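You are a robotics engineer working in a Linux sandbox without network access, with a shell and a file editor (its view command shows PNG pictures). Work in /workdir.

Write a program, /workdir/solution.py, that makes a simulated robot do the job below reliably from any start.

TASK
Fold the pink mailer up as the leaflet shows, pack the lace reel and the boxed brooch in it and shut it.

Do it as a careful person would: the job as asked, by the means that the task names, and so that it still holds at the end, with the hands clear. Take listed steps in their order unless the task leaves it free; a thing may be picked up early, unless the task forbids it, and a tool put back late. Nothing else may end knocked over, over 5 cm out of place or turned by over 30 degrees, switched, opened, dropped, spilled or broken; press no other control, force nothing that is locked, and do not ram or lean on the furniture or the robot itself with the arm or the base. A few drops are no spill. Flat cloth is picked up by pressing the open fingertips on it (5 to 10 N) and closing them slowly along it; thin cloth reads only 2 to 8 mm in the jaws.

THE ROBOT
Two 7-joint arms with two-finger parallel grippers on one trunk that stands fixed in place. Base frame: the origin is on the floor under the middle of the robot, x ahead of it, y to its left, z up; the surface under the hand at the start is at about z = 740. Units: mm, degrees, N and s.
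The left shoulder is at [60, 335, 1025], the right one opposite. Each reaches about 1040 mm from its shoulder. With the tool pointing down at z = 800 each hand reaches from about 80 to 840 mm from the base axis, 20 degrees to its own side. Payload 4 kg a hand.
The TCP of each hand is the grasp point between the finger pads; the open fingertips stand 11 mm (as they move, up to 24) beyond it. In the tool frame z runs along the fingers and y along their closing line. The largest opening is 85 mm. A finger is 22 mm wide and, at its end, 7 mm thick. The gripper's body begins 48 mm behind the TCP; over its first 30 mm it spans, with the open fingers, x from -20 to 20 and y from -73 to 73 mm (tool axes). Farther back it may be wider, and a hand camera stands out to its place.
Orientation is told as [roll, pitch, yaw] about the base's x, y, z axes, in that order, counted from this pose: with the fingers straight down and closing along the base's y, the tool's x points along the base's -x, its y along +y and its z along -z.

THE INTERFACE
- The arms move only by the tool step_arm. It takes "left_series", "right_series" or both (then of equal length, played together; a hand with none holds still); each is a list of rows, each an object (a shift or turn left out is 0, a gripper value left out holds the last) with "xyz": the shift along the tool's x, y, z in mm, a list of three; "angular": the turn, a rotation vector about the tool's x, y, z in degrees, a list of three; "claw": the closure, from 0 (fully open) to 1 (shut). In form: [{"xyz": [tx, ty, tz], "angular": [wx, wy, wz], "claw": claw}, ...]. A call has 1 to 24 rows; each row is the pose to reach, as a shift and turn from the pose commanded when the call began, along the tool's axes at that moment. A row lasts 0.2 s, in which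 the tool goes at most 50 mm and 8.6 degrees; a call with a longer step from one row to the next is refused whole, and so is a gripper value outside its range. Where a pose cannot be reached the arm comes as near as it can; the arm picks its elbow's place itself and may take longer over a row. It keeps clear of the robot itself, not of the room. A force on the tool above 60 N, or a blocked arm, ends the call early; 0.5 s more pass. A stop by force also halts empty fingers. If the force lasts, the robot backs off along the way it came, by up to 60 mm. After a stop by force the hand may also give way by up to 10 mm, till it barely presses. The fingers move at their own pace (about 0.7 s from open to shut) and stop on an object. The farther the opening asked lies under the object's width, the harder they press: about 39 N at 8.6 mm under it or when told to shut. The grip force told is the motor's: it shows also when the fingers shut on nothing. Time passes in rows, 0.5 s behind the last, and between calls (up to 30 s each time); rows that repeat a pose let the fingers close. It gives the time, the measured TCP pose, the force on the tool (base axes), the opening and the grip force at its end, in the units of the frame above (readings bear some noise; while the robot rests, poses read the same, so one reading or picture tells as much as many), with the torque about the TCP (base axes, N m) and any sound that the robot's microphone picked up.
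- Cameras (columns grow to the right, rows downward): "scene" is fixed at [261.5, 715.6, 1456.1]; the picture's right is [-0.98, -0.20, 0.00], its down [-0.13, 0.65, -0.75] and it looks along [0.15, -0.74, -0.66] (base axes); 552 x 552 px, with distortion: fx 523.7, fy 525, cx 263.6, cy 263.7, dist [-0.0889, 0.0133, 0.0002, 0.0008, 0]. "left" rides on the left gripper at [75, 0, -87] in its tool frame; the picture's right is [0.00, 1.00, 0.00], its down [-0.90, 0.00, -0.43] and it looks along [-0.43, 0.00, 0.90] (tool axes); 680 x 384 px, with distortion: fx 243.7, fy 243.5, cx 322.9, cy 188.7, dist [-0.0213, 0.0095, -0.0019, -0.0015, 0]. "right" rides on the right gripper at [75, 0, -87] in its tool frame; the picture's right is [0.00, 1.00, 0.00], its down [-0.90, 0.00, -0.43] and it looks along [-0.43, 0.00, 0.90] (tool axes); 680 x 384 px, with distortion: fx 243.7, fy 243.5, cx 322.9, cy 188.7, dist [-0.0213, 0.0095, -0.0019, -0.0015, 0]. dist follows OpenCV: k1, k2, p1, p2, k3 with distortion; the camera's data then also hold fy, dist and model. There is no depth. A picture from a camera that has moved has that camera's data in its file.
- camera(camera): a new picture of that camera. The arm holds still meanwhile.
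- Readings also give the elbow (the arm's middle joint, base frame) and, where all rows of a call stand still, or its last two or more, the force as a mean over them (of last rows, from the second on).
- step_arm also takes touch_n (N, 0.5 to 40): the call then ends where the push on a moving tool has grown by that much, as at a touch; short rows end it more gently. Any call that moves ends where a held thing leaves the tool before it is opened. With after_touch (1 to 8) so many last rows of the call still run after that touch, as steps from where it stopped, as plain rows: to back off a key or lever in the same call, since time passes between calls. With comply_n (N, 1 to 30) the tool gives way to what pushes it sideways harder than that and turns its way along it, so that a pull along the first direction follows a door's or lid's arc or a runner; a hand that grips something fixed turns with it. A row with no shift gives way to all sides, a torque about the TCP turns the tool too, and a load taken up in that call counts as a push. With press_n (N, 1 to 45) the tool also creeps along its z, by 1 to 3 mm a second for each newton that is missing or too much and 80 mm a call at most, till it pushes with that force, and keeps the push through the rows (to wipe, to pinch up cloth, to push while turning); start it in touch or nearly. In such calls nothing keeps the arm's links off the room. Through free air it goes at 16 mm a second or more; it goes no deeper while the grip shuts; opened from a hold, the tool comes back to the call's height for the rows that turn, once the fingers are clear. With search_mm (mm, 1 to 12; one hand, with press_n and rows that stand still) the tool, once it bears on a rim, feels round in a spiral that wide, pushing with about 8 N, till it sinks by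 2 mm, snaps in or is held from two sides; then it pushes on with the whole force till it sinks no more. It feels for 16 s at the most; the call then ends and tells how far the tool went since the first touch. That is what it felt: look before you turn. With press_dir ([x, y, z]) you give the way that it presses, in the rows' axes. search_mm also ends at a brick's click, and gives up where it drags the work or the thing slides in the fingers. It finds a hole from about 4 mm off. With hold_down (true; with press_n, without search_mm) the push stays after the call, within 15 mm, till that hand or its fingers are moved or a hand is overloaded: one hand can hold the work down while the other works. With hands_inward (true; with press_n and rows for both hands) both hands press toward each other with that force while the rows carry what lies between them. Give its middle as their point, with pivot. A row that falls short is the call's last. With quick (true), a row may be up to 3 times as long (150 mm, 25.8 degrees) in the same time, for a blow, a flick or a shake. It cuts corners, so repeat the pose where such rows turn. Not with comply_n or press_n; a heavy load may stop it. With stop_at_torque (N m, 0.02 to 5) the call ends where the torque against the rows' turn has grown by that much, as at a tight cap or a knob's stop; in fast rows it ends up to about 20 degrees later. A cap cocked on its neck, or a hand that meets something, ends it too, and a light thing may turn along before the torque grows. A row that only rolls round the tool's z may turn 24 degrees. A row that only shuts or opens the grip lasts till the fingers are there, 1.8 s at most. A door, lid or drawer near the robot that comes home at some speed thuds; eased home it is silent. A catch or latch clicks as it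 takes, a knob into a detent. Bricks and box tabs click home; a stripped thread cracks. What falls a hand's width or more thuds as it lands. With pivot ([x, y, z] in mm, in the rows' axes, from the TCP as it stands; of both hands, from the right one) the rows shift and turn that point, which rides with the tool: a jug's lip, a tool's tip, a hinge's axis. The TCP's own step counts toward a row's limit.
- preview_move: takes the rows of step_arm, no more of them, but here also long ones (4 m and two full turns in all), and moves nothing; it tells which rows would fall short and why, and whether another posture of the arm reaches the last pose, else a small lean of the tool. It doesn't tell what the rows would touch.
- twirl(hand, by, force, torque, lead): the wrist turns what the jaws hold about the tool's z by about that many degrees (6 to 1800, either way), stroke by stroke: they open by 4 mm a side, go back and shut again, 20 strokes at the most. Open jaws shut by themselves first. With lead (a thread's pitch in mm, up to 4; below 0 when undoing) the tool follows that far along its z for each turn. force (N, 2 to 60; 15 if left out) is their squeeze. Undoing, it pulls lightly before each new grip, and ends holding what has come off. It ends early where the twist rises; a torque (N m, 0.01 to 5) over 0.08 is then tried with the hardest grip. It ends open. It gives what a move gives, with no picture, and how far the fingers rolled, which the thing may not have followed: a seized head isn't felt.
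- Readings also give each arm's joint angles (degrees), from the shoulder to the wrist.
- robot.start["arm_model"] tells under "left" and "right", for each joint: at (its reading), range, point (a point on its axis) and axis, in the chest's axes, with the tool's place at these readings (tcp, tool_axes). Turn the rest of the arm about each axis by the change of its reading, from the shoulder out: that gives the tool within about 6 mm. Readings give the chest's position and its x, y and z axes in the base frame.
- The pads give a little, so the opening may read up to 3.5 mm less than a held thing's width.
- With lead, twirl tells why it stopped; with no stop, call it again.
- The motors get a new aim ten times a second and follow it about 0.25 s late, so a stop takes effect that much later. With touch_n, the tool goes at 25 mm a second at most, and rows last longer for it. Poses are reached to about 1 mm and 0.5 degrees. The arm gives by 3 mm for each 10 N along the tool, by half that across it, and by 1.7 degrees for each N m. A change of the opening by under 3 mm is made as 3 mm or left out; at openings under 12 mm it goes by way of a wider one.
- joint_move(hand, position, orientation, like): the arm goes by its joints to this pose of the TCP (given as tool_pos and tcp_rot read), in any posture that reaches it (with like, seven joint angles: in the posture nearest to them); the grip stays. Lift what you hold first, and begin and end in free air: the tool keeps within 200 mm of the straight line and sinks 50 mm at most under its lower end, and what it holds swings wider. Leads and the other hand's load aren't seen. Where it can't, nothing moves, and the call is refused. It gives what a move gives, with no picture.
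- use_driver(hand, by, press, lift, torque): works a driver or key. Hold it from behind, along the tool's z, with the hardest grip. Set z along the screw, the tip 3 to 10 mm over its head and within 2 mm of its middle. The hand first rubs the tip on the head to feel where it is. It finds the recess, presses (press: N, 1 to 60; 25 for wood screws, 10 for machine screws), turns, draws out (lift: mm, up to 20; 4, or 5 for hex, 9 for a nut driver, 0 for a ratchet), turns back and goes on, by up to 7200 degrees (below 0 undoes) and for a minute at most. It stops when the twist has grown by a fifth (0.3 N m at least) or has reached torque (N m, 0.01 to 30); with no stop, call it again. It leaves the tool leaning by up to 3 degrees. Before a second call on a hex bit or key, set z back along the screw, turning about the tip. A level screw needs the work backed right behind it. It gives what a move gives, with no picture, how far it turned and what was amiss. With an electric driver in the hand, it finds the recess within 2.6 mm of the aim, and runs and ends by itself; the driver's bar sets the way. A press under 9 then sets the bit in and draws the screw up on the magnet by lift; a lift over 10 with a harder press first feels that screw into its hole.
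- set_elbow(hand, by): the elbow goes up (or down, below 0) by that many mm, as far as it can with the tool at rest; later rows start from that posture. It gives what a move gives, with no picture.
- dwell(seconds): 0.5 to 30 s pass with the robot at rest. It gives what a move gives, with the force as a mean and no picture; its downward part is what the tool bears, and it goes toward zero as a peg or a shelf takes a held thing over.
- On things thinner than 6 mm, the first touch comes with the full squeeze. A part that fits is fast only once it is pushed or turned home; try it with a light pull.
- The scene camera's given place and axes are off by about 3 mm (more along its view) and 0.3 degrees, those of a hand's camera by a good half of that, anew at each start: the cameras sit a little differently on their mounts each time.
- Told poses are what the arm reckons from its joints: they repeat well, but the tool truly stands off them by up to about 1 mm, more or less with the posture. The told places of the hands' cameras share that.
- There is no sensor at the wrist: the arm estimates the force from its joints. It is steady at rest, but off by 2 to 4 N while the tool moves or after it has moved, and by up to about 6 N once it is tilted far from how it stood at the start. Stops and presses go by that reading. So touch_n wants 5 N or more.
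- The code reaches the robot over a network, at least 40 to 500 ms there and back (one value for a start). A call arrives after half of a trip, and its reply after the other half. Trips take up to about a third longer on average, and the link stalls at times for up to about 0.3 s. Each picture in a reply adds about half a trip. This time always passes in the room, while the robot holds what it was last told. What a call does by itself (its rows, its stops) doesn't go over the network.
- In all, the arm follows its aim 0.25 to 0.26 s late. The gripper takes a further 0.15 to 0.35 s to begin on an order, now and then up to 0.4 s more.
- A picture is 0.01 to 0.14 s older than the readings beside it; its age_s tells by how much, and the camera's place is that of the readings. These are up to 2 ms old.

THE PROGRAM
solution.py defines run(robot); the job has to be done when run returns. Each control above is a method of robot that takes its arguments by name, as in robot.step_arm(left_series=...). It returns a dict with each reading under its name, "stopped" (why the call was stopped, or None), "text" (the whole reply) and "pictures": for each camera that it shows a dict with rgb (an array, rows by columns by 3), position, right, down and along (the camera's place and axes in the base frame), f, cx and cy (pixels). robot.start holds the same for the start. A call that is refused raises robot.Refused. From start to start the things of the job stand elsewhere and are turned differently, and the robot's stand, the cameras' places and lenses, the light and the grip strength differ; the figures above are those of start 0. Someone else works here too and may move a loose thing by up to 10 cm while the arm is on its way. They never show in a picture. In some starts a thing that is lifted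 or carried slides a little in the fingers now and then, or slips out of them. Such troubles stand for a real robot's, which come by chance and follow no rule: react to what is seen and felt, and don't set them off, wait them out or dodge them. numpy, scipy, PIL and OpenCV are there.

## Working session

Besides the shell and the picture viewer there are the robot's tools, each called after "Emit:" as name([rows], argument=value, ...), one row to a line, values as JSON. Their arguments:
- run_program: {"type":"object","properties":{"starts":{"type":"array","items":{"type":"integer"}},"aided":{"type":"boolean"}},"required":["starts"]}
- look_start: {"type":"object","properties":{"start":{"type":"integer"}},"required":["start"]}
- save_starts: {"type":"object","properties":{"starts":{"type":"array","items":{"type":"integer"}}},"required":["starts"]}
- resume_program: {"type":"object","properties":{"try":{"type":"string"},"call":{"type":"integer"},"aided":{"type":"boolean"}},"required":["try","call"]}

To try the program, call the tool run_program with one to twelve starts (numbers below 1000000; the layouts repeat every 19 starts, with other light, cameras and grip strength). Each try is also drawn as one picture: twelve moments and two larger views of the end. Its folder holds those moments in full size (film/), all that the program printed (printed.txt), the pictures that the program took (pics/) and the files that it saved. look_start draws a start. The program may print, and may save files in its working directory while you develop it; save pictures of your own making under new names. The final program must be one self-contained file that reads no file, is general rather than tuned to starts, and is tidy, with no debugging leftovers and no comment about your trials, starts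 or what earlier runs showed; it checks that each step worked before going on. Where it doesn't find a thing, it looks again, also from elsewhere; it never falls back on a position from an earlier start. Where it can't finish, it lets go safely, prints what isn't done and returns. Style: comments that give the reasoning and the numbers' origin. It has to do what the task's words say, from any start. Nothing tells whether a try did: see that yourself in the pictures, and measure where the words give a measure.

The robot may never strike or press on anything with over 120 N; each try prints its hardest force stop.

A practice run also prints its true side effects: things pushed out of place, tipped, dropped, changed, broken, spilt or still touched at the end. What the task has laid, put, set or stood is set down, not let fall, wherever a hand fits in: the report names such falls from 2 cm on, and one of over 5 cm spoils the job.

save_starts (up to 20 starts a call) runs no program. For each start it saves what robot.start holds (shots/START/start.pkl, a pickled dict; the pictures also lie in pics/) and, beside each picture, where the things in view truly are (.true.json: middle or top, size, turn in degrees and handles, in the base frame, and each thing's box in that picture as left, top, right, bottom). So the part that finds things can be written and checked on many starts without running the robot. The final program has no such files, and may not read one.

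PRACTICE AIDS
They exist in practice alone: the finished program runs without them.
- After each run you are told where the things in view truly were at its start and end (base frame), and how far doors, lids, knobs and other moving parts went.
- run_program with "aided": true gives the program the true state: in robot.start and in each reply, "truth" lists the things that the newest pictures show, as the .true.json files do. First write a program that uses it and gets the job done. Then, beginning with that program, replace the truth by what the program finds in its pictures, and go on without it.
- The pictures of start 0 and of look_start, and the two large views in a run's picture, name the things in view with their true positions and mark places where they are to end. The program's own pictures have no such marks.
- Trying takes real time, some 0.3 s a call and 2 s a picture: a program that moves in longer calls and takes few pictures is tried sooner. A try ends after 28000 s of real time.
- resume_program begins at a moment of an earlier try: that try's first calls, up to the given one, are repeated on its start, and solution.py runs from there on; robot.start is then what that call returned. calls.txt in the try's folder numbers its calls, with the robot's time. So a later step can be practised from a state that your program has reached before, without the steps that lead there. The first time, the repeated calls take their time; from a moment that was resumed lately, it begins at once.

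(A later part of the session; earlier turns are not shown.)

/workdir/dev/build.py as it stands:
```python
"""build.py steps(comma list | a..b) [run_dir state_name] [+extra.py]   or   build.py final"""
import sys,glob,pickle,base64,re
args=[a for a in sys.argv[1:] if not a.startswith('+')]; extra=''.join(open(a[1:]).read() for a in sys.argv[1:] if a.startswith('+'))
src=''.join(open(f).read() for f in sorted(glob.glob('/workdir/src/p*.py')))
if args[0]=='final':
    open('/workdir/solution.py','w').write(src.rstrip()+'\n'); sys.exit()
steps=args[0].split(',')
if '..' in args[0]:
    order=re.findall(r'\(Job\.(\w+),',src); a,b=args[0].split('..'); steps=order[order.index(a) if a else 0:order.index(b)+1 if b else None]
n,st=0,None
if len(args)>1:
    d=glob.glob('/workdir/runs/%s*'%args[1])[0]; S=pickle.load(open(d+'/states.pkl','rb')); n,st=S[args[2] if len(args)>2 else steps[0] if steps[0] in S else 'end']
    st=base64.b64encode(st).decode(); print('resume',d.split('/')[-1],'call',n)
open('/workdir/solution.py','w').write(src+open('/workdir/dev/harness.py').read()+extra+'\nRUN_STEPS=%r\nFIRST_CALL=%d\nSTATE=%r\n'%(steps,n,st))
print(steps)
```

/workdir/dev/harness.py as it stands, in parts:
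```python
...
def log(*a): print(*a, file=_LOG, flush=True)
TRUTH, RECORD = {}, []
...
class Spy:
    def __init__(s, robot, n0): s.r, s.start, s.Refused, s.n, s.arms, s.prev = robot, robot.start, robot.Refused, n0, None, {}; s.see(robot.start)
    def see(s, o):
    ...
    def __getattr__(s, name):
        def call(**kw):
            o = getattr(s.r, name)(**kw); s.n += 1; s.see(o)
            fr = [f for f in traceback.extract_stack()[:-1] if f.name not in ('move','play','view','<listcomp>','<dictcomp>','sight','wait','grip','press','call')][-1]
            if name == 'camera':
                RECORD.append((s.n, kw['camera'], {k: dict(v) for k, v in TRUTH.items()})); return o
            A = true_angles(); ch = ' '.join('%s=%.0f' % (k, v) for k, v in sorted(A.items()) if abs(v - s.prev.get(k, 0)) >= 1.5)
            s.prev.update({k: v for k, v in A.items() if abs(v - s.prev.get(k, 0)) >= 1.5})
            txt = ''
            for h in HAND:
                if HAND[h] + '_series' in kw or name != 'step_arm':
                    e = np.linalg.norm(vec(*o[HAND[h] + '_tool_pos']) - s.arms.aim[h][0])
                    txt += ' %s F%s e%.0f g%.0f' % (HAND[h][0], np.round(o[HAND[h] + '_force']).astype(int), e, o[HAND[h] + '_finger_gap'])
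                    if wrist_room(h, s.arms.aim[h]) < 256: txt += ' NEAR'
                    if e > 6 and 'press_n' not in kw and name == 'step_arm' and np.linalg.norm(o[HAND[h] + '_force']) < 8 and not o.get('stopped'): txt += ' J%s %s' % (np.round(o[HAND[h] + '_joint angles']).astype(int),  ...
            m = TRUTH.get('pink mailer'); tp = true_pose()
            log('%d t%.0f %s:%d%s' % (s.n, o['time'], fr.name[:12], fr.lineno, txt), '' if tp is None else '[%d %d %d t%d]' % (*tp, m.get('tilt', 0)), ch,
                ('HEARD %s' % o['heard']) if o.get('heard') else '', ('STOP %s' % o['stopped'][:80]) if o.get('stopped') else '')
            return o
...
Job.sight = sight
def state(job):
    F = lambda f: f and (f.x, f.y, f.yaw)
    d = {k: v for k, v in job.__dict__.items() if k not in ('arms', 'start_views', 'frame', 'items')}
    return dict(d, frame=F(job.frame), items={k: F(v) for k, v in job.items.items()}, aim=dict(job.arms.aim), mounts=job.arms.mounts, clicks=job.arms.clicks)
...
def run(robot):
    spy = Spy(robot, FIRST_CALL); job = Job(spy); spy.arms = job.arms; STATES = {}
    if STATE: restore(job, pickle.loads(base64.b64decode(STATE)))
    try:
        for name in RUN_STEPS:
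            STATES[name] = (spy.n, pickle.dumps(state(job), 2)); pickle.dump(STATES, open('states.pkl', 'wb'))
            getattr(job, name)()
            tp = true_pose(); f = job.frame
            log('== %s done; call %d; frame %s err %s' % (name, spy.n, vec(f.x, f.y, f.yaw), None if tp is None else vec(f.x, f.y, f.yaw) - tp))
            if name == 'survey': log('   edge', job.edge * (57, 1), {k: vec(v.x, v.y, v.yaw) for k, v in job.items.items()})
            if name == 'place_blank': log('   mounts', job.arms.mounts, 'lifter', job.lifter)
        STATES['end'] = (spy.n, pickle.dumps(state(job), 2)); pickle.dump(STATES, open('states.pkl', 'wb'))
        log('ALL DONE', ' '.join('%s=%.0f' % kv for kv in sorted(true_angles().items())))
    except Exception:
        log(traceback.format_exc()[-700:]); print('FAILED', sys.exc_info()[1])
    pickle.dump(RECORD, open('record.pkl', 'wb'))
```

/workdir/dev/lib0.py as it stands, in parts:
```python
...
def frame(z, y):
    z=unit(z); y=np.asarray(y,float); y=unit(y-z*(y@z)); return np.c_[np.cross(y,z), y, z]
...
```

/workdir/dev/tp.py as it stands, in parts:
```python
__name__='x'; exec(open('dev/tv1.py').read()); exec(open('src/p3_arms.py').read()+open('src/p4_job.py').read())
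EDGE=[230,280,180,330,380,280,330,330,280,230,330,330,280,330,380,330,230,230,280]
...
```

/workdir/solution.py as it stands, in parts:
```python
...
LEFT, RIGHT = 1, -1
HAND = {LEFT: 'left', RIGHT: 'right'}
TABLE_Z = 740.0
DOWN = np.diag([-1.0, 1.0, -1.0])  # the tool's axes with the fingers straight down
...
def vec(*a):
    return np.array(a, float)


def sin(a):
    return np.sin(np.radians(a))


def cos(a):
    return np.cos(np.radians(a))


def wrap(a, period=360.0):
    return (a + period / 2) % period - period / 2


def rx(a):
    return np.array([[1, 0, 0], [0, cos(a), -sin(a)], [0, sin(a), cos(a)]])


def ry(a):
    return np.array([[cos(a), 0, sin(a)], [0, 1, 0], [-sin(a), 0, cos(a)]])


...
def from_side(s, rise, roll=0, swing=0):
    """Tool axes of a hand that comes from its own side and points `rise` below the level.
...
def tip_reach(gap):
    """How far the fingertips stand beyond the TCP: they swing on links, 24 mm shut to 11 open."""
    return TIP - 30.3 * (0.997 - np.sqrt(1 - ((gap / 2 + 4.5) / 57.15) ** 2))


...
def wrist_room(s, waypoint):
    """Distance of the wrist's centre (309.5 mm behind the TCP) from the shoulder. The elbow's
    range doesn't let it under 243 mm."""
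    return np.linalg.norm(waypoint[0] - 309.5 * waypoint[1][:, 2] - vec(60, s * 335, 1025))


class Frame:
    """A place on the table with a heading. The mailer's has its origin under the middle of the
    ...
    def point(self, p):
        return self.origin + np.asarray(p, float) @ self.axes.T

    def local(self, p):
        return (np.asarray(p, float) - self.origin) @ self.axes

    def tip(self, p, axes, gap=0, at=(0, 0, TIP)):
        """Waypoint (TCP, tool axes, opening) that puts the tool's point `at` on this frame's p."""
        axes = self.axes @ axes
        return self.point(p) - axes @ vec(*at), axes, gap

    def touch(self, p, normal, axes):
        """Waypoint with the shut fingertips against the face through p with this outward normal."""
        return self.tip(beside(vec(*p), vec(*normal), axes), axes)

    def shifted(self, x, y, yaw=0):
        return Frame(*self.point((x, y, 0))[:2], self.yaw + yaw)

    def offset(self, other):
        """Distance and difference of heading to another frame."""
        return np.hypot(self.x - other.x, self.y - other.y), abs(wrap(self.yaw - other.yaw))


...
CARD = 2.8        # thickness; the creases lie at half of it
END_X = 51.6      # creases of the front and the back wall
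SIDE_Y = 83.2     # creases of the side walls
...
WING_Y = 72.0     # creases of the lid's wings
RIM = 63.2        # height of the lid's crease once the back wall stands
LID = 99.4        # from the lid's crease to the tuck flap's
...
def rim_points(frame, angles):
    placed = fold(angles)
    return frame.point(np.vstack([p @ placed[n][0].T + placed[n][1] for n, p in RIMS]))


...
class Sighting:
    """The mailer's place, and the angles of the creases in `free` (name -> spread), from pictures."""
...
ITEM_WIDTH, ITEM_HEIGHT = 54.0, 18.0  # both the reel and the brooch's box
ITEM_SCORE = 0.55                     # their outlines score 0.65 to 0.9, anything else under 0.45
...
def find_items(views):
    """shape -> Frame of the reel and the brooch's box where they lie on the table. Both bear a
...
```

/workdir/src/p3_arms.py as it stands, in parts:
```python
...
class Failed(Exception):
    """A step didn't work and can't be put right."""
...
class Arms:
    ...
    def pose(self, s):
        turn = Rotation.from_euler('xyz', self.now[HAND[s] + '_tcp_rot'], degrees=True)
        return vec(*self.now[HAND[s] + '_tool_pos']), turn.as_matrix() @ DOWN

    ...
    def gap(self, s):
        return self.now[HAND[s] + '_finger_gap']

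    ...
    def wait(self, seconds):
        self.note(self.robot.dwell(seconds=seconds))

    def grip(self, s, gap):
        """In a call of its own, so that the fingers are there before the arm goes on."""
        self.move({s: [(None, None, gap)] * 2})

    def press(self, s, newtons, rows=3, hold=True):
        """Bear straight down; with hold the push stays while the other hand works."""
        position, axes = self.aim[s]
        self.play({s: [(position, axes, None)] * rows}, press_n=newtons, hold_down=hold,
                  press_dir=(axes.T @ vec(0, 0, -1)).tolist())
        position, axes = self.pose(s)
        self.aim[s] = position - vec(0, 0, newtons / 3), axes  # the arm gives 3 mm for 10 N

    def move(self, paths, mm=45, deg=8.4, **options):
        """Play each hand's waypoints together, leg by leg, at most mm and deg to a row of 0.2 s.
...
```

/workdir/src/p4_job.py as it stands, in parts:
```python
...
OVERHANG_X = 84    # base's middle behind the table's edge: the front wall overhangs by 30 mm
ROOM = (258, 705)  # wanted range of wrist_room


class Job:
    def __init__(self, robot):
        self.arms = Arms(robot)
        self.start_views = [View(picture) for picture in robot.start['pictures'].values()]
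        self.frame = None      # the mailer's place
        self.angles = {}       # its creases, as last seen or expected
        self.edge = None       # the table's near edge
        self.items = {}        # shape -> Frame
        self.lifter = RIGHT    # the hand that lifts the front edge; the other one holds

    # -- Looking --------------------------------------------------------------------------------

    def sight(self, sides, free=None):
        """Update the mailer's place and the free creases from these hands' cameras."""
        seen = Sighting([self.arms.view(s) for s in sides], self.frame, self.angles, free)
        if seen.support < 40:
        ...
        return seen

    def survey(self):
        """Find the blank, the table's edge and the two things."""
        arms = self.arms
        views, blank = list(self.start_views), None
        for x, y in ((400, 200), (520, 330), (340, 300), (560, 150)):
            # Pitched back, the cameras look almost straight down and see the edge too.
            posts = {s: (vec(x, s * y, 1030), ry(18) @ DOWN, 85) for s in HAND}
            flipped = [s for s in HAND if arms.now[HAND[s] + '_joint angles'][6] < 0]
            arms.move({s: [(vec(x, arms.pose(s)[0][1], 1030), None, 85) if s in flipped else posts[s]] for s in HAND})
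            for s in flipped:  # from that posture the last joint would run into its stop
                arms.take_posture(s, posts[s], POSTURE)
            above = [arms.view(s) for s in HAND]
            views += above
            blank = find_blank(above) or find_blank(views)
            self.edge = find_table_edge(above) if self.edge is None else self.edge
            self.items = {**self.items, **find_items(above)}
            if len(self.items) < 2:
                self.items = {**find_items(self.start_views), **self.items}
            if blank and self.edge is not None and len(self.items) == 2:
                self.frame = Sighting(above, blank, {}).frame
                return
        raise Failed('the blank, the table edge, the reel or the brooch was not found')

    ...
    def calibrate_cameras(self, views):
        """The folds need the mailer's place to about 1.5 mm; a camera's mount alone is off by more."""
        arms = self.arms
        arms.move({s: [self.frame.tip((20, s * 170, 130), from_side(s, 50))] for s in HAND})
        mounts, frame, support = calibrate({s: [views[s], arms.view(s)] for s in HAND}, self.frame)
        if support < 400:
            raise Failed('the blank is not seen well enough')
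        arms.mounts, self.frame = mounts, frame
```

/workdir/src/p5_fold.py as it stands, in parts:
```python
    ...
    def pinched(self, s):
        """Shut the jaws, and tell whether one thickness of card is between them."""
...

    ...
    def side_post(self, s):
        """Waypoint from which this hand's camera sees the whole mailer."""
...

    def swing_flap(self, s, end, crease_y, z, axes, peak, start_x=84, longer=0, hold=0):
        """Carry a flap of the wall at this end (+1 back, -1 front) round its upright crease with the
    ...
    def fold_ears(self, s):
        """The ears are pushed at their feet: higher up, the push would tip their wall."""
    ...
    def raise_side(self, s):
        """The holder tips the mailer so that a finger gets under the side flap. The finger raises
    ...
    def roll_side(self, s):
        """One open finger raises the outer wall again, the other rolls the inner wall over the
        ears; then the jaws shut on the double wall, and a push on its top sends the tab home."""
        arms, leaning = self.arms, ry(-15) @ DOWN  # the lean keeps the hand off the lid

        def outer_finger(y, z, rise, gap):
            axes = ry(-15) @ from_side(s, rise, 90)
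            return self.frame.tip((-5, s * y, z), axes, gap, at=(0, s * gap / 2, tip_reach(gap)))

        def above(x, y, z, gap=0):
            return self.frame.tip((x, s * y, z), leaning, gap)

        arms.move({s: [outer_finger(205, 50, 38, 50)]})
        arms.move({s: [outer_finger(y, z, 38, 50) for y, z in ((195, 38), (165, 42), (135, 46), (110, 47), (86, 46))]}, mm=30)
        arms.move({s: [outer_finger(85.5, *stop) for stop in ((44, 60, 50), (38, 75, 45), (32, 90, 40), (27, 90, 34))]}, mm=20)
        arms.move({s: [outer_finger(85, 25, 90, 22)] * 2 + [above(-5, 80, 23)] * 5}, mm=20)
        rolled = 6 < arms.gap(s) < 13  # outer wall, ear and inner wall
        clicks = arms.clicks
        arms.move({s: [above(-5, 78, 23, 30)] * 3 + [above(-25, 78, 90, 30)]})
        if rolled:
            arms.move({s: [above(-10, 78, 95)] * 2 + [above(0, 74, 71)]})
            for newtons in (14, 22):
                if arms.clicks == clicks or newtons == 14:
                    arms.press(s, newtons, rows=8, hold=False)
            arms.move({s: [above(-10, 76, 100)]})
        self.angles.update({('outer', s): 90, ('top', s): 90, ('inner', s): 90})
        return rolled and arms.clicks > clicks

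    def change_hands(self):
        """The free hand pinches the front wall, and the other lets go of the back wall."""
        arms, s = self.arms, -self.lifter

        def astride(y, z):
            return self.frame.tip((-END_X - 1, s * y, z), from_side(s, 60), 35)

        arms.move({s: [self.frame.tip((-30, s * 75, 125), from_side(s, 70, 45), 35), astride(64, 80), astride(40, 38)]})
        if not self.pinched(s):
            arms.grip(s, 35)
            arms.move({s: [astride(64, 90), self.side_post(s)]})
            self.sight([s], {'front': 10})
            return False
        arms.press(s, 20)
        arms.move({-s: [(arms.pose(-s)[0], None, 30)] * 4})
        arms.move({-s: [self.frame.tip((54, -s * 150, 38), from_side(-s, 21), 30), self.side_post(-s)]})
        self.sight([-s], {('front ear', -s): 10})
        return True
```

```bash
cd /workdir && python - <<'E'
s=open('src/p5_fold.py').read()
s=s.replace("""        arms.move({s: [outer_finger(205, 50, 38, 50)]})
""","""        clicks = arms.clicks
        arms.move({s: [outer_finger(205, 50, 38, 50)]})
""").replace("""        clicks = arms.clicks
        arms.move({s: [above(-5, 78, 23, 30)]""","""        arms.move({s: [above(-5, 78, 23, 30)]""")
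s=s.replace("""            for newtons in (14, 22):
                if arms.clicks == clicks or newtons == 14:
                    arms.press(s, newtons, rows=8, hold=False)
""","""            arms.press(s, 14, rows=8, hold=False)
            if arms.clicks == clicks:
                arms.press(s, 24, rows=6, hold=False)
""")
s=s.replace("""        arms.move({-s: [(arms.pose(-s)[0], None, 30)] * 4})
""","""        arms.release(-s, 30)
""")
open('src/p5_fold.py','w').write(s)
s=open('src/p3_arms.py').read()
s=s.replace('''    def press(self''','''    def release(self, s, gap):
        """Open, and end a push, so that the hand doesn't dive when it comes free."""
        self.move({s: [(*self.pose(s), gap)] * 3})

    def press(self''')
open('src/p3_arms.py','w').write(s)
s=open('src/p4_job.py').read()
s=s.replace("""        self.lifter = RIGHT    # the hand that lifts the front edge; the other one holds
""","""        self.lifter = RIGHT    # the hand that lifts the front edge; the other one holds
        self.closer = LEFT     # the hand that swings the lid
""")
open('src/p4_job.py','w').write(s)
E
cat > src/p6_pack.py <<'E'

    def let_go_of_box(self):
        arms, s = self.arms, -self.lifter
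        arms.release(s, 35)
        arms.move({s: [self.frame.tip((-52, s * 66, 90), from_side(s, 60), 35), self.side_post(s)],
                   -s: [(None, None, None), self.side_post(-s)]})
        seen = self.sight(HAND, {'lid': 5, **{('outer', s): 5 for s in HAND}})
        self.closer = self.hand_for(self.items['round'])
        return all(abs(seen.angles['outer', s] - 90) < 12 for s in HAND)

    # -- Packing ----------------------------------------------------------------------------------

    def hand_for(self, item):
        return LEFT if self.frame.local(item.origin)[1] > 0 else RIGHT

    def plan_grasp(self, shape):
        """(hand, Frame of the thing turned to the jaws, lean) with room for the wrist and the hand.

        The jaws close across the box. The reel goes to the back of it, so that hand leans away
        from the lid. The last joint's range lets a hand turn inward only."""
        item = self.items[shape]
        s, mailer = self.hand_for(item), rim_points(self.frame, self.angles)
        if shape == 'round':
            choices = [(s * yaw, 17) for yaw in range(0, 181, 15)]
        else:
            choices = [(s * ((s * item.yaw + 20) % 90 - 20 + more), lean) for lean in (0, 10) for more in (0, 90)]

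        def want(choice):
            position, axes, _ = waypoint = self.gripping(Frame(item.x, item.y, choice[0]), shape, choice[1], 0, 0)
            hand = position + HAND_CORNERS @ axes.T
            clearance = np.linalg.norm(hand[:, None] - mailer, axis=2).min()
            return max(ROOM[0] + 10 - wrist_room(s, waypoint), 0) + 2 * max(25 - clearance, 0)

        yaw, lean = min(choices, key=want)
        return s, Frame(item.x, item.y, yaw), lean

    @staticmethod
    def gripping(place, shape, lean, z, gap, tilt=0):
        """Waypoint of the jaws round a thing that is z above this place. The tilt is about its lower
        edge on the side that the hand then leans to."""
        tips = vec(GRIP_X[shape], 0, 5 + 11 * sin(lean))  # their lowest corner 5 mm up the thing
        edge = vec(0, -np.sign(tilt) * ITEM_WIDTH / 2, 0)
        return place.tip(edge + rx(tilt) @ (tips - edge) + vec(0, 0, z), rx(tilt) @ ry(-lean) @ DOWN, gap,
                         at=(0, 0, tip_reach(ITEM_WIDTH)))

    def spot_item(self, s, shape):
        """Whether this hand's camera shows the thing where it was; else note where it is now."""
        view, item = self.arms.view(s), self.items[shape]
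        score, place = fit_item(view, item.x, item.y, TABLE_Z + ITEM_HEIGHT, shape, reach=50)
        if score < ITEM_SCORE:
            place = find_items([view]).get(shape) or self.search_item(shape)
            self.items[shape] = place
            return False
        self.items[shape] = place
        return place.offset(item)[0] < 12

    def search_item(self, shape):
        """Look over the table from above, from several places."""
        arms = self.arms
        arms.move({s: [(vec(*arms.aim[s][0][:2], 1000), None, 85)] for s in HAND})
        for x, y in SURVEY:
            arms.move({s: [(vec(x, self.frame.y / 2 + s * y, 1030), ry(18) @ DOWN, 85)] for s in HAND})
            place = find_items([arms.view(s) for s in HAND]).get(shape)
            if place:
                return place
        raise Failed('the %s is not to be seen' % ITEM_NAME[shape])

    def pick_up(self, shape):
        """Returns the hand that holds the thing, its place and the hand's lean; None if it failed."""
        arms = self.arms
        for z in (110, 45):  # it may have been moved meanwhile: look from above, and again from close by
            if z > 100:
                s, place, lean = self.plan_grasp(shape)
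            arms.move({s: [self.gripping(place, shape, lean, z, 85)]})
            if not self.spot_item(s, shape):
                arms.move({s: [(arms.aim[s][0] + vec(0, 0, max(110 - z, 0)), None, 85)]})
                return None
            item = self.items[shape]
            place = Frame(item.x, item.y, place.yaw + (wrap(item.yaw - place.yaw, 90) if shape == 'square' else 0))
        arms.move({s: [self.gripping(place, shape, lean, 28, 85)]})
        if arms.move({s: [self.gripping(place, shape, lean, 0, 85)]}, touch_n=10):
            arms.move({s: [(None, None, 44)] * 5})
            if abs(arms.gap(s) - 53) < 4:
                return s, place, lean
            arms.grip(s, 85)
        arms.move({s: [self.gripping(place, shape, lean, 110, 85)]})
        return None

    def pack(self, shape):
        """The hand's links are wider than the box leaves room for beside a wall, so the thing is
        tilted, set down on its inner edge and let go. It is carried low for as long as it can be."""
        arms = self.arms
        held = self.pick_up(shape)
        if not held:
            return False
        s, place, lean = held
        side = self.closer if shape == 'round' else -self.closer
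        x, y = SLOT[shape]

        def over_slot(z, gap, back=0, inward=0):
            return self.gripping(self.frame.shifted(x - back, side * (y - inward)), shape, lean, CARD + 0.5 + z, gap, side * 17)

        beside = self.frame.shifted(-20, s * 215)
        try:
            arms.move({s: [self.gripping(place, shape, lean, 15, 44), self.gripping(beside, shape, lean, 18, 44),
                           self.gripping(self.frame.shifted(-20, s * 135), shape, lean, 78, 44),
                           over_slot(75, 44, 12, 15), over_slot(40, 44, 4, 8), over_slot(14, 44)]}, carrying=True)
            arms.move({s: [over_slot(0, 44)]}, carrying=True, touch_n=8)
        except Slipped:
            self.items[shape] = Frame(*arms.pose(s)[0][:2], 0)
            if abs(self.frame.local(arms.pose(s)[0])[1]) > SIDE_Y:
                arms.move({s: [(arms.pose(s)[0] + vec(0, 0, 80), None, 85)]})
                return False
        arms.release(s, 62)
        arms.move({s: [(arms.aim[s][0] + vec(0, 0, 20), None, 62), over_slot(55, 62, 0, 8), over_slot(110, 62, 20, 8),
                       self.frame.tip((0, 0, 125), DOWN, 85)]})
        found = self.find_in_box(s, shape)
        arms.move({s: [self.frame.tip((-20, s * 215, 140), DOWN, 85)]})
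        return found

    def find_in_box(self, s, shape):
        score, place = fit_item(self.arms.view(s), *self.frame.origin[:2], TABLE_Z + CARD + ITEM_HEIGHT, shape, reach=50)
        if score > 0.4:
            self.items[shape] = place
        return score > 0.4

    # -- The lid ------------------------------------------------------------------------------------
    #
    # It has no catch: only the tuck flap's spring against the front wall keeps it shut. So that
    # flap is bent no farther than it takes to enter, and is held from its first bend until it is in.

    def hold_lid(self):
        """Slide the open jaws over a flat wing and pinch the upright lid."""
        arms, s = self.arms, -self.closer
        arms.move({side: [self.side_post(side)] for side in HAND})
        self.sight(HAND, {'lid': 5})

        def astride(y):
            return self.frame.tip((END_X + 0.8, s * y, 115), from_side(s, 10), 36)

        arms.move({s: [astride(160), astride(59)]})
        if not self.pinched(s):
            arms.grip(s, 36)
            arms.move({s: [astride(160)]})
            return False
        arms.press(s, 15)
        return True

    def hold_wing(self):
        """Fold the other wing square and pinch it flat on the lid, as a handle to swing the lid by."""
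        arms, s = self.arms, self.closer

        def astride(x, y, gap):
            return self.frame.tip((x, s * y, 125), from_side(s, 14, 0, 3), gap, at=(0, 0, tip_reach(gap)))

        arms.move({s: [self.frame.tip((40, s * 180, 125), from_side(s, 20, 0, -16))]})
        self.swing_flap(s, 1, WING_Y, 118, from_side(s, 10, 0, -16), 140, longer=2)
        arms.move({s: [astride(40, 135, 50)] * 3 + [astride(40, 90, 50), astride(40, 52, 50)]}, mm=20)
        arms.move({s: [astride(44, 52, 36), astride(48, 52, 20)] + [astride(51, 52, 0)] * 5})
        if not 4.5 < arms.gap(s) < 14:  # lid and wing, with the crease's bulge
            arms.grip(s, 36)
            arms.move({s: [astride(44, 160, 36)]})
            return False
        arms.press(s, 15)
        self.angles['wing', s] = 175
        return True

    def fold_wing(self):
        arms, s = self.arms, -self.closer
        if arms.gap(s) > 1:
            arms.release(s, 30)
            arms.move({s: [self.frame.tip((END_X + 0.8, s * 150, 120), from_side(s, 10), 30)]})
        self.swing_flap(s, 1, WING_Y, 118, from_side(s, 10, 0, -16), 172, longer=2, hold=1)
        self.angles['wing', s] = 96
        arms.move({s: [self.frame.tip((-10, s * 200, 150), from_side(s, 30, 0, -8))]})
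        return self.sight([s], {('wing', s): 15}).angles['wing', s] > 80

    def shut_lid(self):
        """One hand swings the lid while the other bends the tuck flap and leads it in behind the
        front wall; that hand then takes the lid over and presses it home."""
        arms, s, guide = self.arms, self.closer, -self.closer
        hinge = vec(END_X + 0.4, 0, RIM)
        position, axes = arms.pose(s)

        def up(angle):  # along a panel that leans this far toward the front
            return vec(-sin(angle), 0, cos(angle))

        def swung(lid):
            pivot, turn = self.frame.point(hinge), self.frame.axes @ ry(-lid) @ self.frame.axes.T
            return pivot + turn @ (position - pivot) - vec(0, 0, 1), turn @ axes, 0

        def on_tuck(lid, tuck, radius=36, off=CARD / 2, y=42):
            place = hinge + LID * up(lid) + radius * up(lid + tuck) + vec(0, guide * y, 0)
            return self.frame.touch(place, up(lid + tuck - 90), from_side(guide, 15, 0, -4), off)

        def on_lid(lid, off=CARD / 2):
            return self.frame.touch(hinge + 78 * up(lid) + vec(0, guide * 10, 0), up(lid - 90), from_side(guide, 45), off)

        arms.move({guide: [self.frame.tip((40, guide * 150, 190), from_side(guide, 15, 0, -4)),
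                           on_tuck(0, 0, off=14, y=120), on_tuck(0, 0, off=14),
                           *(on_tuck(0, tuck) for tuck in (0, 20, 45, 70, 92))]}, mm=30)
        stops = ((8, 95, 36), (20, 98, 36), (35, 103, 37), (48, 109, 38))
        arms.move({s: [swung(stop[0]) for stop in stops], guide: [on_tuck(*stop) for stop in stops]}, deg=6)
        stops = ((57, 112, 37), (65, 111, 27))
        arms.move({s: [swung(stop[0]) for stop in stops], guide: [on_tuck(*stop) for stop in stops]}, deg=3)
        arms.move({guide: [on_tuck(65, 111, 25, 16), on_tuck(65, 111, -35, 16), on_lid(65, 30), on_lid(67)]})
        arms.release(s, 16)
        arms.move({s: [(arms.aim[s][0] + self.frame.axes @ vec(-8, s * 90, 14), None, 16)]}, mm=20)
        arms.move({guide: [on_lid(78), on_lid(88)]}, mm=10)
        arms.press(guide, 10, rows=6, hold=False)
        arms.wait(3)
        arms.move({guide: [on_lid(90, 15)]}, mm=4)
        arms.move({guide: [on_lid(90, 70), self.side_post(guide)], s: [(None, None, 0), self.side_post(s)]})
        arms.wait(3)
        self.angles.update({'lid': 90, 'tuck': 90, ('wing', LEFT): 98, ('wing', RIGHT): 98})
        return self.sight(HAND, {'lid': 8}).angles['lid'] > 80

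    def clear_hands(self):
        self.arms.move({s: [self.frame.tip((-30, s * 230, 230), from_side(s, 65), 85)] for s in HAND})
        return True
E
cat > src/p7_run.py <<'E'

    def pack_reel(self):
        return self.pack('round')

    def pack_brooch(self):
        return self.pack('square')

    def first_ears(self):
        return self.fold_ears(-self.lifter)

    def first_raise(self):
        return self.raise_side(-self.lifter)

    def first_roll(self):
        return self.roll_side(-self.lifter)

    def second_ears(self):
        return self.fold_ears(self.lifter)

    def second_raise(self):
        return self.raise_side(self.lifter)

    def second_roll(self):
        return self.roll_side(self.lifter)


# (step, tries, what it does). A step tells whether it worked and can be begun again if it didn't.
STEPS = (
    (Job.survey, 1, 'find the blank and the two things'),
    (Job.place_blank, 1, 'bring the blank to the edge of the table'),
    (Job.crease_back, 3, 'crease the back wall'),
    (Job.fold_front, 3, 'fold the front wall up'),
    (Job.hold_back_wall, 3, 'fold the back wall up'),
    (Job.move_in, 1, 'move the mailer from the edge'),
    (Job.first_ears, 3, 'fold the first ears in'),
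    (Job.first_raise, 3, 'raise the first side wall'),
    (Job.first_roll, 3, 'roll the first side wall over'),
    (Job.change_hands, 3, 'change hands'),
    (Job.second_ears, 3, 'fold the other ears in'),
    (Job.second_raise, 3, 'raise the other side wall'),
    (Job.second_roll, 3, 'roll the other side wall over'),
    (Job.let_go_of_box, 1, 'check the box'),
    (Job.pack_reel, 6, 'pack the lace reel'),
    (Job.pack_brooch, 6, 'pack the boxed brooch'),
    (Job.hold_lid, 3, 'take the lid'),
    (Job.hold_wing, 3, 'fold the first wing'),
    (Job.fold_wing, 3, 'fold the other wing'),
    (Job.shut_lid, 1, 'shut the lid'),
    (Job.clear_hands, 1, 'clear the hands'),
)
E
python - <<'E'
s=open('/workdir/src/p4_job.py').read()
s=s.replace("ROOM = (258, 705)  # wanted range of wrist_room\n","""ROOM = (258, 705)  # wanted range of wrist_room
SURVEY = ((400, 200), (520, 330), (340, 300), (560, 150))  # x and y of the posts to search from
ITEM_NAME = {'round': 'lace reel', 'square': 'boxed brooch'}
# Where the things are set down in the box. The wings hang down to |y| = 60, and the jaws round the
# brooch need room beside the reel, so they hold it in front of its middle. Both sink inward by 3 mm.
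SLOT = {'round': (16, 33), 'square': (-8, 36)}
GRIP_X = {'round': 0, 'square': -11}
# The open hand's outermost points from the TCP: fingertips, links, camera and the block behind it.
HAND_CORNERS = np.array([(0, y * s, z) for s in HAND for y, z in ((50, 10), (73, -25), (73, -60))]
                        + [(70, 0, -85), (102, 0, -100), (-55, 0, -100)], float)
""")
s=s.replace("for x, y in ((400, 200), (520, 330), (340, 300), (560, 150)):","for x, y in SURVEY:")
s=s.replace("""                self.frame = Sighting(above, blank, {}).frame
                return
""","""                self.frame = Sighting(above, blank, {}).frame
                return True
""")
s=s.replace("""        arms.mounts, self.frame = mounts, frame
""","""        arms.mounts, self.frame = mounts, frame
        return True
""")
s=s.rstrip()+'\n'
open('/workdir/src/p4_job.py','w').write(s)
s=open('/workdir/dev/harness.py').read()
s=s.replace("""            getattr(job, name)()
""","""            for attempt in range(max([n for f, n, _ in STEPS if f.__name__ == name] + [1])):
                if getattr(job, name)() is not False: break
                log('!! %s did not work' % name)
            else: raise Failed(name)
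""")
s=s.replace("""            if name == 'survey':""","""            if name.startswith('pack') or name == 'shut_lid':
                for k, n in ITEM_NAME.items():
                    if n in TRUTH and tp is not None: log('   ', n, 'true', Frame(*tp).local(TRUTH[n]['centre']), TRUTH[n].get('yaw'), TRUTH[n].get('tilt'), 'seen', job.frame.local(job.items[k].origin), job.items[k].yaw)
            if name == 'survey':""")
s=s.replace("def state(job):","""_fit = fit_item
def fit_item(view, x, y, z, shape, reach=14):
    r = _fit(view, x, y, z, shape, reach)
    if reach > 14: log('   fit', shape, '%.2f' % r[0], vec(r[1].x, r[1].y, r[1].yaw), TRUTH.get(ITEM_NAME[shape], {}).get('centre'))
    return r
def state(job):""")
s=s.replace("'wait','grip','press','call')","'wait','grip','press','call','release','pinched')")
s=s.replace("""txt += ' %s F%s e%.0f g%.0f' % (HAND[h][0], np.round(o[HAND[h] + '_force']).astype(int), e, o[HAND[h] + '_finger_gap'])""","""txt += ' %s F%d,%d,%d e%.0f g%.0f' % (HAND[h][0], *np.round(o[HAND[h] + '_force']), e, o[HAND[h] + '_finger_gap'])
                    if 'press_n' in kw: txt += ' z%.1f' % (o[HAND[h] + '_tool_pos'][2] - 740)""")
s=s.replace("""'' if tp is None else '[%d %d %d t%d]' % (*tp, m.get('tilt', 0))""","""where""").replace("""            log('%d t%.0f %s:%d%s'""","""            where = '' if tp is None else '[%d %d %d t%d]' % (*tp, m.get('tilt', 0))
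            where, s.where = ('' if where == getattr(s, 'where', '') else where), where
            log('%d t%.0f %s:%d%s'""").replace("s.arms, s.prev = robot, robot.start, robot.Refused, n0, None, {};","s.arms, s.prev, s.where = robot, robot.start, robot.Refused, n0, None, {}, '';")
open('/workdir/dev/harness.py','w').write(s)
E
python dev/build.py survey..clear_hands && python -c "
import ast;ast.parse(open('/workdir/solution.py').read())"; python -m pyflakes solution.py 2>/dev/null | head
```

```text
['survey', 'place_blank', 'crease_back', 'fold_front', 'hold_back_wall', 'move_in', 'first_ears', 'first_raise', 'first_roll', 'change_hands', 'second_ears', 'second_raise', 'second_roll', 'let_go_of_box', 'pack_reel', 'pack_brooch', 'hold_lid', 'hold_wing', 'fold_wing', 'shut_lid', 'clear_hands']
```

Emit:
run_program(starts=[0,7], aided=true)

```text
start 0: the program ran to its end; ended at 146 s after 66 calls; force stops 0; side effects: mailer front is still touched; mailer back is still touched; mailer left back ear is still touched; mailer left side is still touched; picture: runs/054_start0/film.png
truly, at the start (base frame, mm): pink mailer middle [376.0, -24.0, 741.0], turned -91.0 degrees; lace reel middle [366.0, 316.0, 749.0], turned -76.0 degrees; pink mailer inside top [380.0, -24.0, 743.0], turned -91.0 degrees; boxed brooch middle [427.0, -339.0, 749.0], turned 124.0 degrees; pink mailer right back ear middle [455.0, -128.0, 741.0], turned to 0.0 degrees (shut 90.0, open 0.0); pink mailer right inner wall middle [373.0, -208.0, 741.0], turned to -0.0 degrees (shut 90.0, open 0.0); pink mailer right lid wing middle [538.0, -122.0, 741.0], turned to 0.0 degrees (shut 90.0, open 0.0); pink mailer right wall top middle [373.0, -174.0, 741.0],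 turned to -0.0 degrees (shut 90.0, open 0.0); pink mailer left inner wall middle [379.0, 160.0, 741.0], turned to -0.0 degrees (shut 90.0, open 0.0); pink mailer left wall top middle [378.0, 126.0, 741.0], turned to -0.0 degrees (shut 90.0, open 0.0); pink mailer left back ear middle [459.0, 77.0, 741.0], turned to 0.0 degrees (shut 90.0, open 0.0); pink mailer left outer wall middle [378.0, 91.0, 741.0], turned to -0.0 degrees (shut 90.0, open 0.0); pink mailer right outer wall middle [374.0, -139.0, 741.0], turned to -0.0 degrees (shut 90.0, open 0.0); pink mailer left lid wing middle [542.0, 68.0, 741.0], turned to 0.0 degrees (shut 90.0, open 0.0); pink mailer left front ear middle [296.0, 80.0, 741.0], turned to -0.0 degrees (shut 90.0, open 0.0); pink mailer back wall middle [459.0, -26.0, 741.0], turned to -0.0 degrees (shut 90.0, open 0.0)
truly, at the end (base frame, mm): pink mailer middle [423.0, -28.0, 741.0], turned -93.0 degrees; lace reel middle [366.0, 316.0, 749.0], turned -76.0 degrees; pink mailer inside top [427.0, -29.0, 743.0], turned -93.0 degrees; boxed brooch middle [427.0, -339.0, 749.0], turned 124.0 degrees; pink mailer left back ear middle [460.0, 36.0, 771.0], turned to 127.1 degrees (shut 90.0, open 0.0); pink mailer left outer wall middle [430.0, 86.0, 741.0], turned to 0.0 degrees (shut 90.0, open 0.0); pink mailer right wall top middle [418.0, -109.0, 805.0], turned to 82.9 degrees (shut 90.0, open 0.0); pink mailer right inner wall middle [419.0, -105.0, 775.0], turned to 96.4 degrees (shut 90.0, open 0.0); pink mailer front wall middle [372.0, -26.0, 773.0], turned to 91.2 degrees (shut 90.0, open 0.0); pink mailer right outer wall middle [418.0, -112.0, 773.0], turned to 89.6 degrees (shut 90.0, open 0.0); pink mailer left wall top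 middle [432.0, 121.0, 742.0], turned to 0.8 degrees (shut 90.0, open 0.0); pink mailer right back ear middle [447.0, -110.0, 771.0], turned to 89.5 degrees (shut 90.0, open 0.0); pink mailer left lid wing middle [478.0, 64.0, 854.0], turned to 0.1 degrees (shut 90.0, open 0.0); pink mailer left inner wall middle [433.0, 155.0, 742.0], turned to 0.4 degrees (shut 90.0, open 0.0); pink mailer back wall middle [474.0, -31.0, 773.0], turned to 91.2 degrees (shut 90.0, open 0.0); pink mailer left front ear middle [363.0, 72.0, 772.0], turned to -41.8 degrees (shut 90.0, open 0.0)
truly, parts that move: pink mailer right back ear turns from 90 (shut) to 0 (open) degrees: 0 at the start, 0 to 158.3 on the way, 89.5 at the end; pink mailer right inner wall turns from 90 (shut) to 0 (open) degrees: -0 at the start, -0 to 110 on the way, 96.4 at the end; pink mailer right lid wing turns from 90 (shut) to 0 (open) degrees: 0 at the start, 0 to 0.2 on the way, 0.2 at the end; pink mailer right wall top turns from 90 (shut) to 0 (open) degrees: -0 at the start, -0 to 98.3 on the way, 82.9 at the end; pink mailer left inner wall turns from 90 (shut) to 0 (open) degrees: -0 at the start, -0 to 0.5 on the way, 0.4 at the end; pink mailer left wall top turns from 90 (shut) to 0 (open) degrees: -0 at the start, -0 to 4.3 on the way, 0.8 at the end; pink mailer left back ear turns from 90 (shut) to 0 (open) degrees: 0 at the start, -0.1 to 127.1 on the way, 127.1 at the end; pink mailer left outer wall turns from 90 (shut) to 0 (open) degrees: -0 at the start, -0 to 2.9 on the way, 0 at the end
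FAILED a hand did not get where it was sent

start 7: the program ran to its end; ended at 162 s after 80 calls; force stops 0; side effects: mailer back is still touched; mailer left back ear is still touched; picture: runs/054_start7/film.png
truly, at the start (base frame, mm): pink mailer middle [546.0, -148.0, 741.0], turned 36.0 degrees; lace reel middle [450.0, 214.0, 749.0], turned 71.0 degrees; pink mailer inside top [544.0, -145.0, 743.0], turned 36.0 degrees; boxed brooch middle [515.0, -442.0, 749.0], turned 169.0 degrees; pink mailer left front ear middle [512.0, -274.0, 741.0], turned to -0.0 degrees (shut 90.0, open 0.0); pink mailer left inner wall middle [398.0, -257.0, 741.0], turned to -0.0 degrees (shut 90.0, open 0.0); pink mailer tuck flap middle [402.0, 47.0, 741.0], turned to -0.0 degrees (shut 90.0, open 0.0); pink mailer right lid wing middle [525.0, 41.0, 741.0], turned to 0.0 degrees (shut 90.0, open 0.0); pink mailer left wall top middle [425.0, -237.0, 741.0], turned to -0.0 degrees (shut 90.0, open 0.0); pink mailer lid middle [448.0, -15.0, 741.0], turned to -0.0 degrees (shut 90.0, open 0.0); pink mailer left outer wall middle [454.0, -216.0, 741.0], turned to -0.0 degrees (shut 90.0, open 0.0); pink mailer right back ear middle [580.0, -21.0, 741.0], turned to 0.0 degrees (shut 90.0, open 0.0); pink mailer back wall middle [497.0, -81.0, 741.0], turned to -0.0 degrees (shut 90.0, open 0.0); pink mailer left lid wing middle [372.0, -72.0, 741.0], turned to 0.0 degrees (shut 90.0, open 0.0); pink mailer front wall middle [595.0, -214.0, 741.0], turned to 0.0 degrees (shut 90.0, open 0.0); pink mailer left back ear middle [415.0, -143.0, 741.0], turned to 0.0 degrees (shut 90.0, open 0.0)
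truly, at the end (base frame, mm): pink mailer middle [457.0, -112.0, 742.0], turned -90.0 degrees; lace reel middle [450.0, 214.0, 749.0], turned 71.0 degrees; pink mailer inside top [461.0, -112.0, 743.0], turned -90.0 degrees; boxed brooch middle [515.0, -442.0, 749.0], turned 169.0 degrees; pink mailer left back ear middle [508.0, -10.0, 771.0], turned to -0.1 degrees (shut 90.0, open 0.0); pink mailer left outer wall middle [456.0, 3.0, 742.0], turned to 0.7 degrees (shut 90.0, open 0.0); pink mailer right front ear middle [423.0, -194.0, 775.0], turned to 86.2 degrees (shut 90.0, open 0.0); pink mailer left lid wing middle [507.0, -17.0, 854.0], turned to 0.1 degrees (shut 90.0, open 0.0); pink mailer right lid wing middle [509.0, -207.0, 854.0], turned to 0.1 degrees (shut 90.0, open 0.0); pink mailer left wall top middle [456.0, 37.0, 742.0], turned to 1.1 degrees (shut 90.0, open 0.0); pink mailer back wall middle [509.0, -112.0, 773.0], turned to 90.3 degrees (shut 90.0, open 0.0); pink mailer right back ear middle [492.0, -206.0, 772.0], turned to 51.3 degrees (shut 90.0, open 0.0); pink mailer right inner wall middle [458.0, -258.0, 779.0], turned to 1.0 degrees (shut 90.0, open 0.0); pink mailer front wall middle [400.0, -113.0, 772.0], turned to 79.9 degrees (shut 90.0, open 0.0); pink mailer lid middle [508.0, -112.0, 854.0], turned to 0.2 degrees (shut 90.0, open 0.0); pink mailer left inner wall middle [456.0, 71.0, 744.0], turned to 0.5 degrees (shut 90.0, open 0.0)
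truly, parts that move: pink mailer left front ear turns from 90 (shut) to 0 (open) degrees: -0 at the start, -75.3 to 0.1 on the way, -39 at the end; pink mailer left inner wall turns from 90 (shut) to 0 (open) degrees: -0 at the start, -0 to 0.5 on the way, 0.5 at the end; pink mailer tuck flap turns from 90 (shut) to 0 (open) degrees: -0 at the start, -0 to -0 on the way, 0 at the end; pink mailer right lid wing turns from 90 (shut) to 0 (open) degrees: 0 at the start, 0 to 0.2 on the way, 0.1 at the end; pink mailer left wall top turns from 90 (shut) to 0 (open) degrees: -0 at the start, -0 to 4.3 on the way, 1.1 at the end; pink mailer lid turns from 90 (shut) to 0 (open) degrees: -0 at the start, -0 to 0.6 on the way, 0.2 at the end; pink mailer left outer wall turns from 90 (shut) to 0 (open) degrees: -0 at the start, -0.1 to 2.9 on the way, 0.7 at the end; pink mailer right back ear turns from 90 (shut) to 0 (open) degrees: 0 at the start, 0 to 97.4 on the way, 51.3 at the end
FAILED first_roll
```

```bash
cd /workdir; cut -c1-170 runs/054_start0/log.txt | sed '/^Trace/,$d' | head -110
```

```text
1 t2 survey:638 l F-1,0,-1 e0 g85 r F-1,1,1 e1 g85 [376 -24 -1 t0]   
== survey done; call 3; frame [375.1 -24.1  -1. ] err [-0.9 -0.1  0. ]
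   edge [ -0.1 232.2] {'round': array([364., 316.,   0.]), 'square': array([ 426., -339.,   35.])}
4 t8 place_blank:723 l F0,0,0 e0 g0 r F0,0,2 e1 g0    
7 t14 place_blank:731 l F0,0,1 e1 g0 r F0,0,1 e1 g0 [319 -4 -2 t0]   
10 t19 calibrate_ca:742 l F-1,2,-1 e1 g0 r F1,2,3 e0 g0    
== place_blank done; call 12; frame [319.6  -4.2  -2.4] err [ 0.6 -0.2 -0.4]
   mounts {1: array([-0.1,  1.2, -0.2, -0.1,  0. , -0.1]), -1: array([-0.7,  0.5,  0.3, -0.1, -0.1,  0. ])} lifter 1
13 t26 crease_back:778 l F0,0,-1 e1 g0 r F-2,2,2 e1 g0    
14 t27 crease_back:780 r F-1,0,15 e5 g0 z23.2    
15 t29 crease_back:781 l F-4,0,-1 e1 g0 [328 -3 -3 t29] bw=29 fw=8  
16 t34 crease_back:782 l F0,1,-1 e1 g0 [334 -3 -3 t42] bw=41 fw=1  
17 t37 crease_back:784 l F-1,-1,-1 e0 g0 r F0,2,2 e2 g0 [330 -8 -2 t40] bw=39  
18 t39 crease_back:786 l F0,0,0 e1 g0 [317 -8 -2 t0] bw=37  
   sight [ 0.4  0.2 -0.4] +- [0.2 0.2 0.1] n368 bw 37(37) l -0(0) fw 1(1)
== crease_back done; call 20; frame [317.4  -7.8  -2.4] err [ 0.4  0.2 -0.4]
21 t43 fold_front:802 l F-1,0,0 e0 g0 r F0,1,2 e3 g0    
22 t44 fold_front:804 r F-2,-4,28 e5 g0 z23.0    
23 t47 fold_front:805 l F-5,2,0 e2 g0 [319 -7 -3 t0] fw=52  
24 t49 fold_front:806 l F-6,0,2 e3 g0  fw=137 lfe=-3 rfe=-4  
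25 t50 fold_front:808 l F-7,2,14 e7 g0  fw=160 lfe=-72 rfe=-72  
26 t54 fold_front:809 l F-8,2,14 e6 g0 r F0,-3,30 e10 g0  lfe=-78 rfe=-78  
27 t58 fold_front:810 l F-1,2,0 e0 g50  fw=92 lfe=-42 rfe=-42  
   sight [-0.4  0.5  0. ] +- [0.3 0.4 0.1] n212 fw 96(92) bw 37(37)
== fold_front done; call 28; frame [318.6  -6.5  -3. ] err [-0.4  0.5  0. ]
29 t62 hold_back_wa:830 l F0,3,-2 e0 g50 r F0,2,3 e1 g0 [318 -7 -3 t0]   
30 t63 hold_back_wa:833 r F-1,-2,21 e4 g0 z23.2    
31 t65 hold_back_wa:834 l F1,4,-1 e1 g50    
32 t67 hold_back_wa:835 l F4,9,-4 e5 g51 [318 -8 -4 t0] bw=84 lbe=5  
33 t68 hold_back_wa:836 l F1,8,-1 e2 g3 [318 -8 -3 t0] bw=90 lbe=0  
34 t70 hold_back_wa:837 l F1,8,-1 e1 g3    
35 t74 hold_back_wa:842 r F-1,2,4 e2 g0 NEAR [318 -10 -3 t0]   
== hold_back_wall done; call 35; frame [318.6  -6.5  -3. ] err [0.6 3.5 0. ]
36 t76 move_in:852 l F-1,2,0 e0 g3 r F-1,1,3 e1 g0 [429 -10 0 t0]   
37 t78 move_in:854 l F-1,7,22 e0 g3 z41.1 [429 -10 0 t1]   
   sight [-0.8 -0.5 -0.3] +- [0.4 0.4 0.1] n140 fw 95(92) l 3(1)
== move_in done; call 38; frame [428.2 -10.5  -0.3] err [-0.8 -0.5 -0.3]
39 t83 swing_flap:878 r F-2,0,4 e1 g0 [429 -10 -1 t0] rbe=158  
40 t85 swing_flap:881 r F0,2,4 e1 g0 [429 -11 0 t0] rbe=83  
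41 t89 swing_flap:878 r F0,3,4 e1 g0 [431 -7 -1 t0] fw=81 rbe=91 rfe=157  
42 t92 swing_flap:881 r F0,3,2 e1 g0 [432 -8 -1 t0] rbe=83 rfe=82  
43 t95 fold_ears:892 r F-1,2,2 e1 g0 [432 -9 0 t0] fw=90  
   sight [-0.5  0.4 -0.3] +- [0.3 0.5 0.1] n192 rbe 81(83) rfe 84(82) fw 93(90)
== first_ears done; call 44; frame [431.5  -8.6  -0.3] err [-0.5  0.4 -0.3]
45 t98 raise_side:914 l F1,3,2 e3 g3 r F0,1,4 e2 g0 [432 -7 0 t8] low=3 lwt=4  
46 t99 raise_side:915 r F0,2,2 e2 g0    
47 t101 raise_side:916 l F0,8,17 e5 g3 [433 -9 0 t0] low=1 lwt=1 riw=5 row=11 rwt=5  
48 t102 raise_side:917 l F0,8,21 e5 g3 z40.5    
49 t106 raise_side:918 r F-2,0,4 e2 g0 [431 -9 -1 t0] fw=87 rbe=89 rfe=89 riw=10 row=89 rwt=88  
50 t109 raise_side:921 r F0,2,3 e1 g0 [432 -9 -1 t0] riw=2 rwt=43  
   sight [-0.9 -1.6  0.5] +- [0.3 1.4 0.2] n74 row 45(89) rwt 45(43) riw -0(2)
== first_raise done; call 51; frame [431.1 -10.6  -0.5] err [-0.9 -1.6  0.5]
52 t113 roll_side:939 r F-2,1,4 e1 g50  row=44  
53 t116 roll_side:940 r F1,1,4 e1 g50  riw=3 row=89 rwt=60  
54 t118 roll_side:941 r F1,2,3 e1 g34 [432 -10 -1 t0] riw=52 rwt=98  
55 t121 roll_side:942 r F-1,1,10 e3 g9 [432 -10 0 t0] riw=110 rwt=70  
56 t122 roll_side:944 r F-1,0,1 e1 g30  riw=103 rwt=76  
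57 t125 roll_side:946 r F0,-1,3 e1 g0    
58 t127 roll_side:947 r F-2,6,13 e10 g0 z85.5  riw=97 rwt=82 HEARD click 
59 t128 roll_side:950 r F0,0,0 e5 g0 [432 -13 0 t0]   
== first_roll done; call 59; frame [431.1 -10.6  -0.5] err [-0.9  2.4 -0.5]
60 t133 change_hands:961 r F-2,1,2 e5 g35 [431 -13 0 t0] fw=88  
61 t135 change_hands:962 r F0,2,1 e5 g3 [431 -12 -1 t0]   
62 t137 change_hands:967 r F-2,-3,21 e5 g3 z57.8    
63 t138 change_hands:968 l F1,3,-1 e6 g30    
64 t141 change_hands:969 l F0,3,-1 e4 g0  fw=90  
   sight [-1.6 -0.9 -0.1] +- [0.8 0.5 0.3] n116 lfe -39(-42)
== change_hands done; call 65; frame [429.4 -12.9  -1.1] err [-1.6 -0.9 -0.1]
66 t145 swing_flap:878 l F11,39,15 e28 g0 [423 -28 -3 t0] bw=91 lbe=126  
lution.py", line 888, in fold_ears
    self.swing_flap(s, end, EAR_Y, 14, from_side(s, 28, 0, swing), 165, start_x)
    ~~~~~~~~~~~~~~~^^^^^^^^^^^^^^^^^^^^^^^^^^^^^^^^^^^^^^^^^^^^^^^^^^^^^^^^^^^^^
  File "solution.py", line 878, in swing_flap
    arms.move({s: [at(start_x, 150, 11), at(start_x - 2, 112), *map(behind, angles)]}, mm=30)
    ~~~~~~~~~^^^^^^^^^^^^^^^^^^^^^^^^^^^^^^^^^^^^^^^^^^^^^^^^^^^^^^^^^^^^^^^^^^^^^^^^^^^^^^^^
  File "solution.py", line 545, in move
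    return self.play(rows, **options)
           ~~~~~~~~~^^^^^^^^^^^^^^^^^
  File "solution.py", line 573, in play
    raise Failed('a hand did not get where it was sent')
<run_path>.Failed: a hand did not get where it was sent
```

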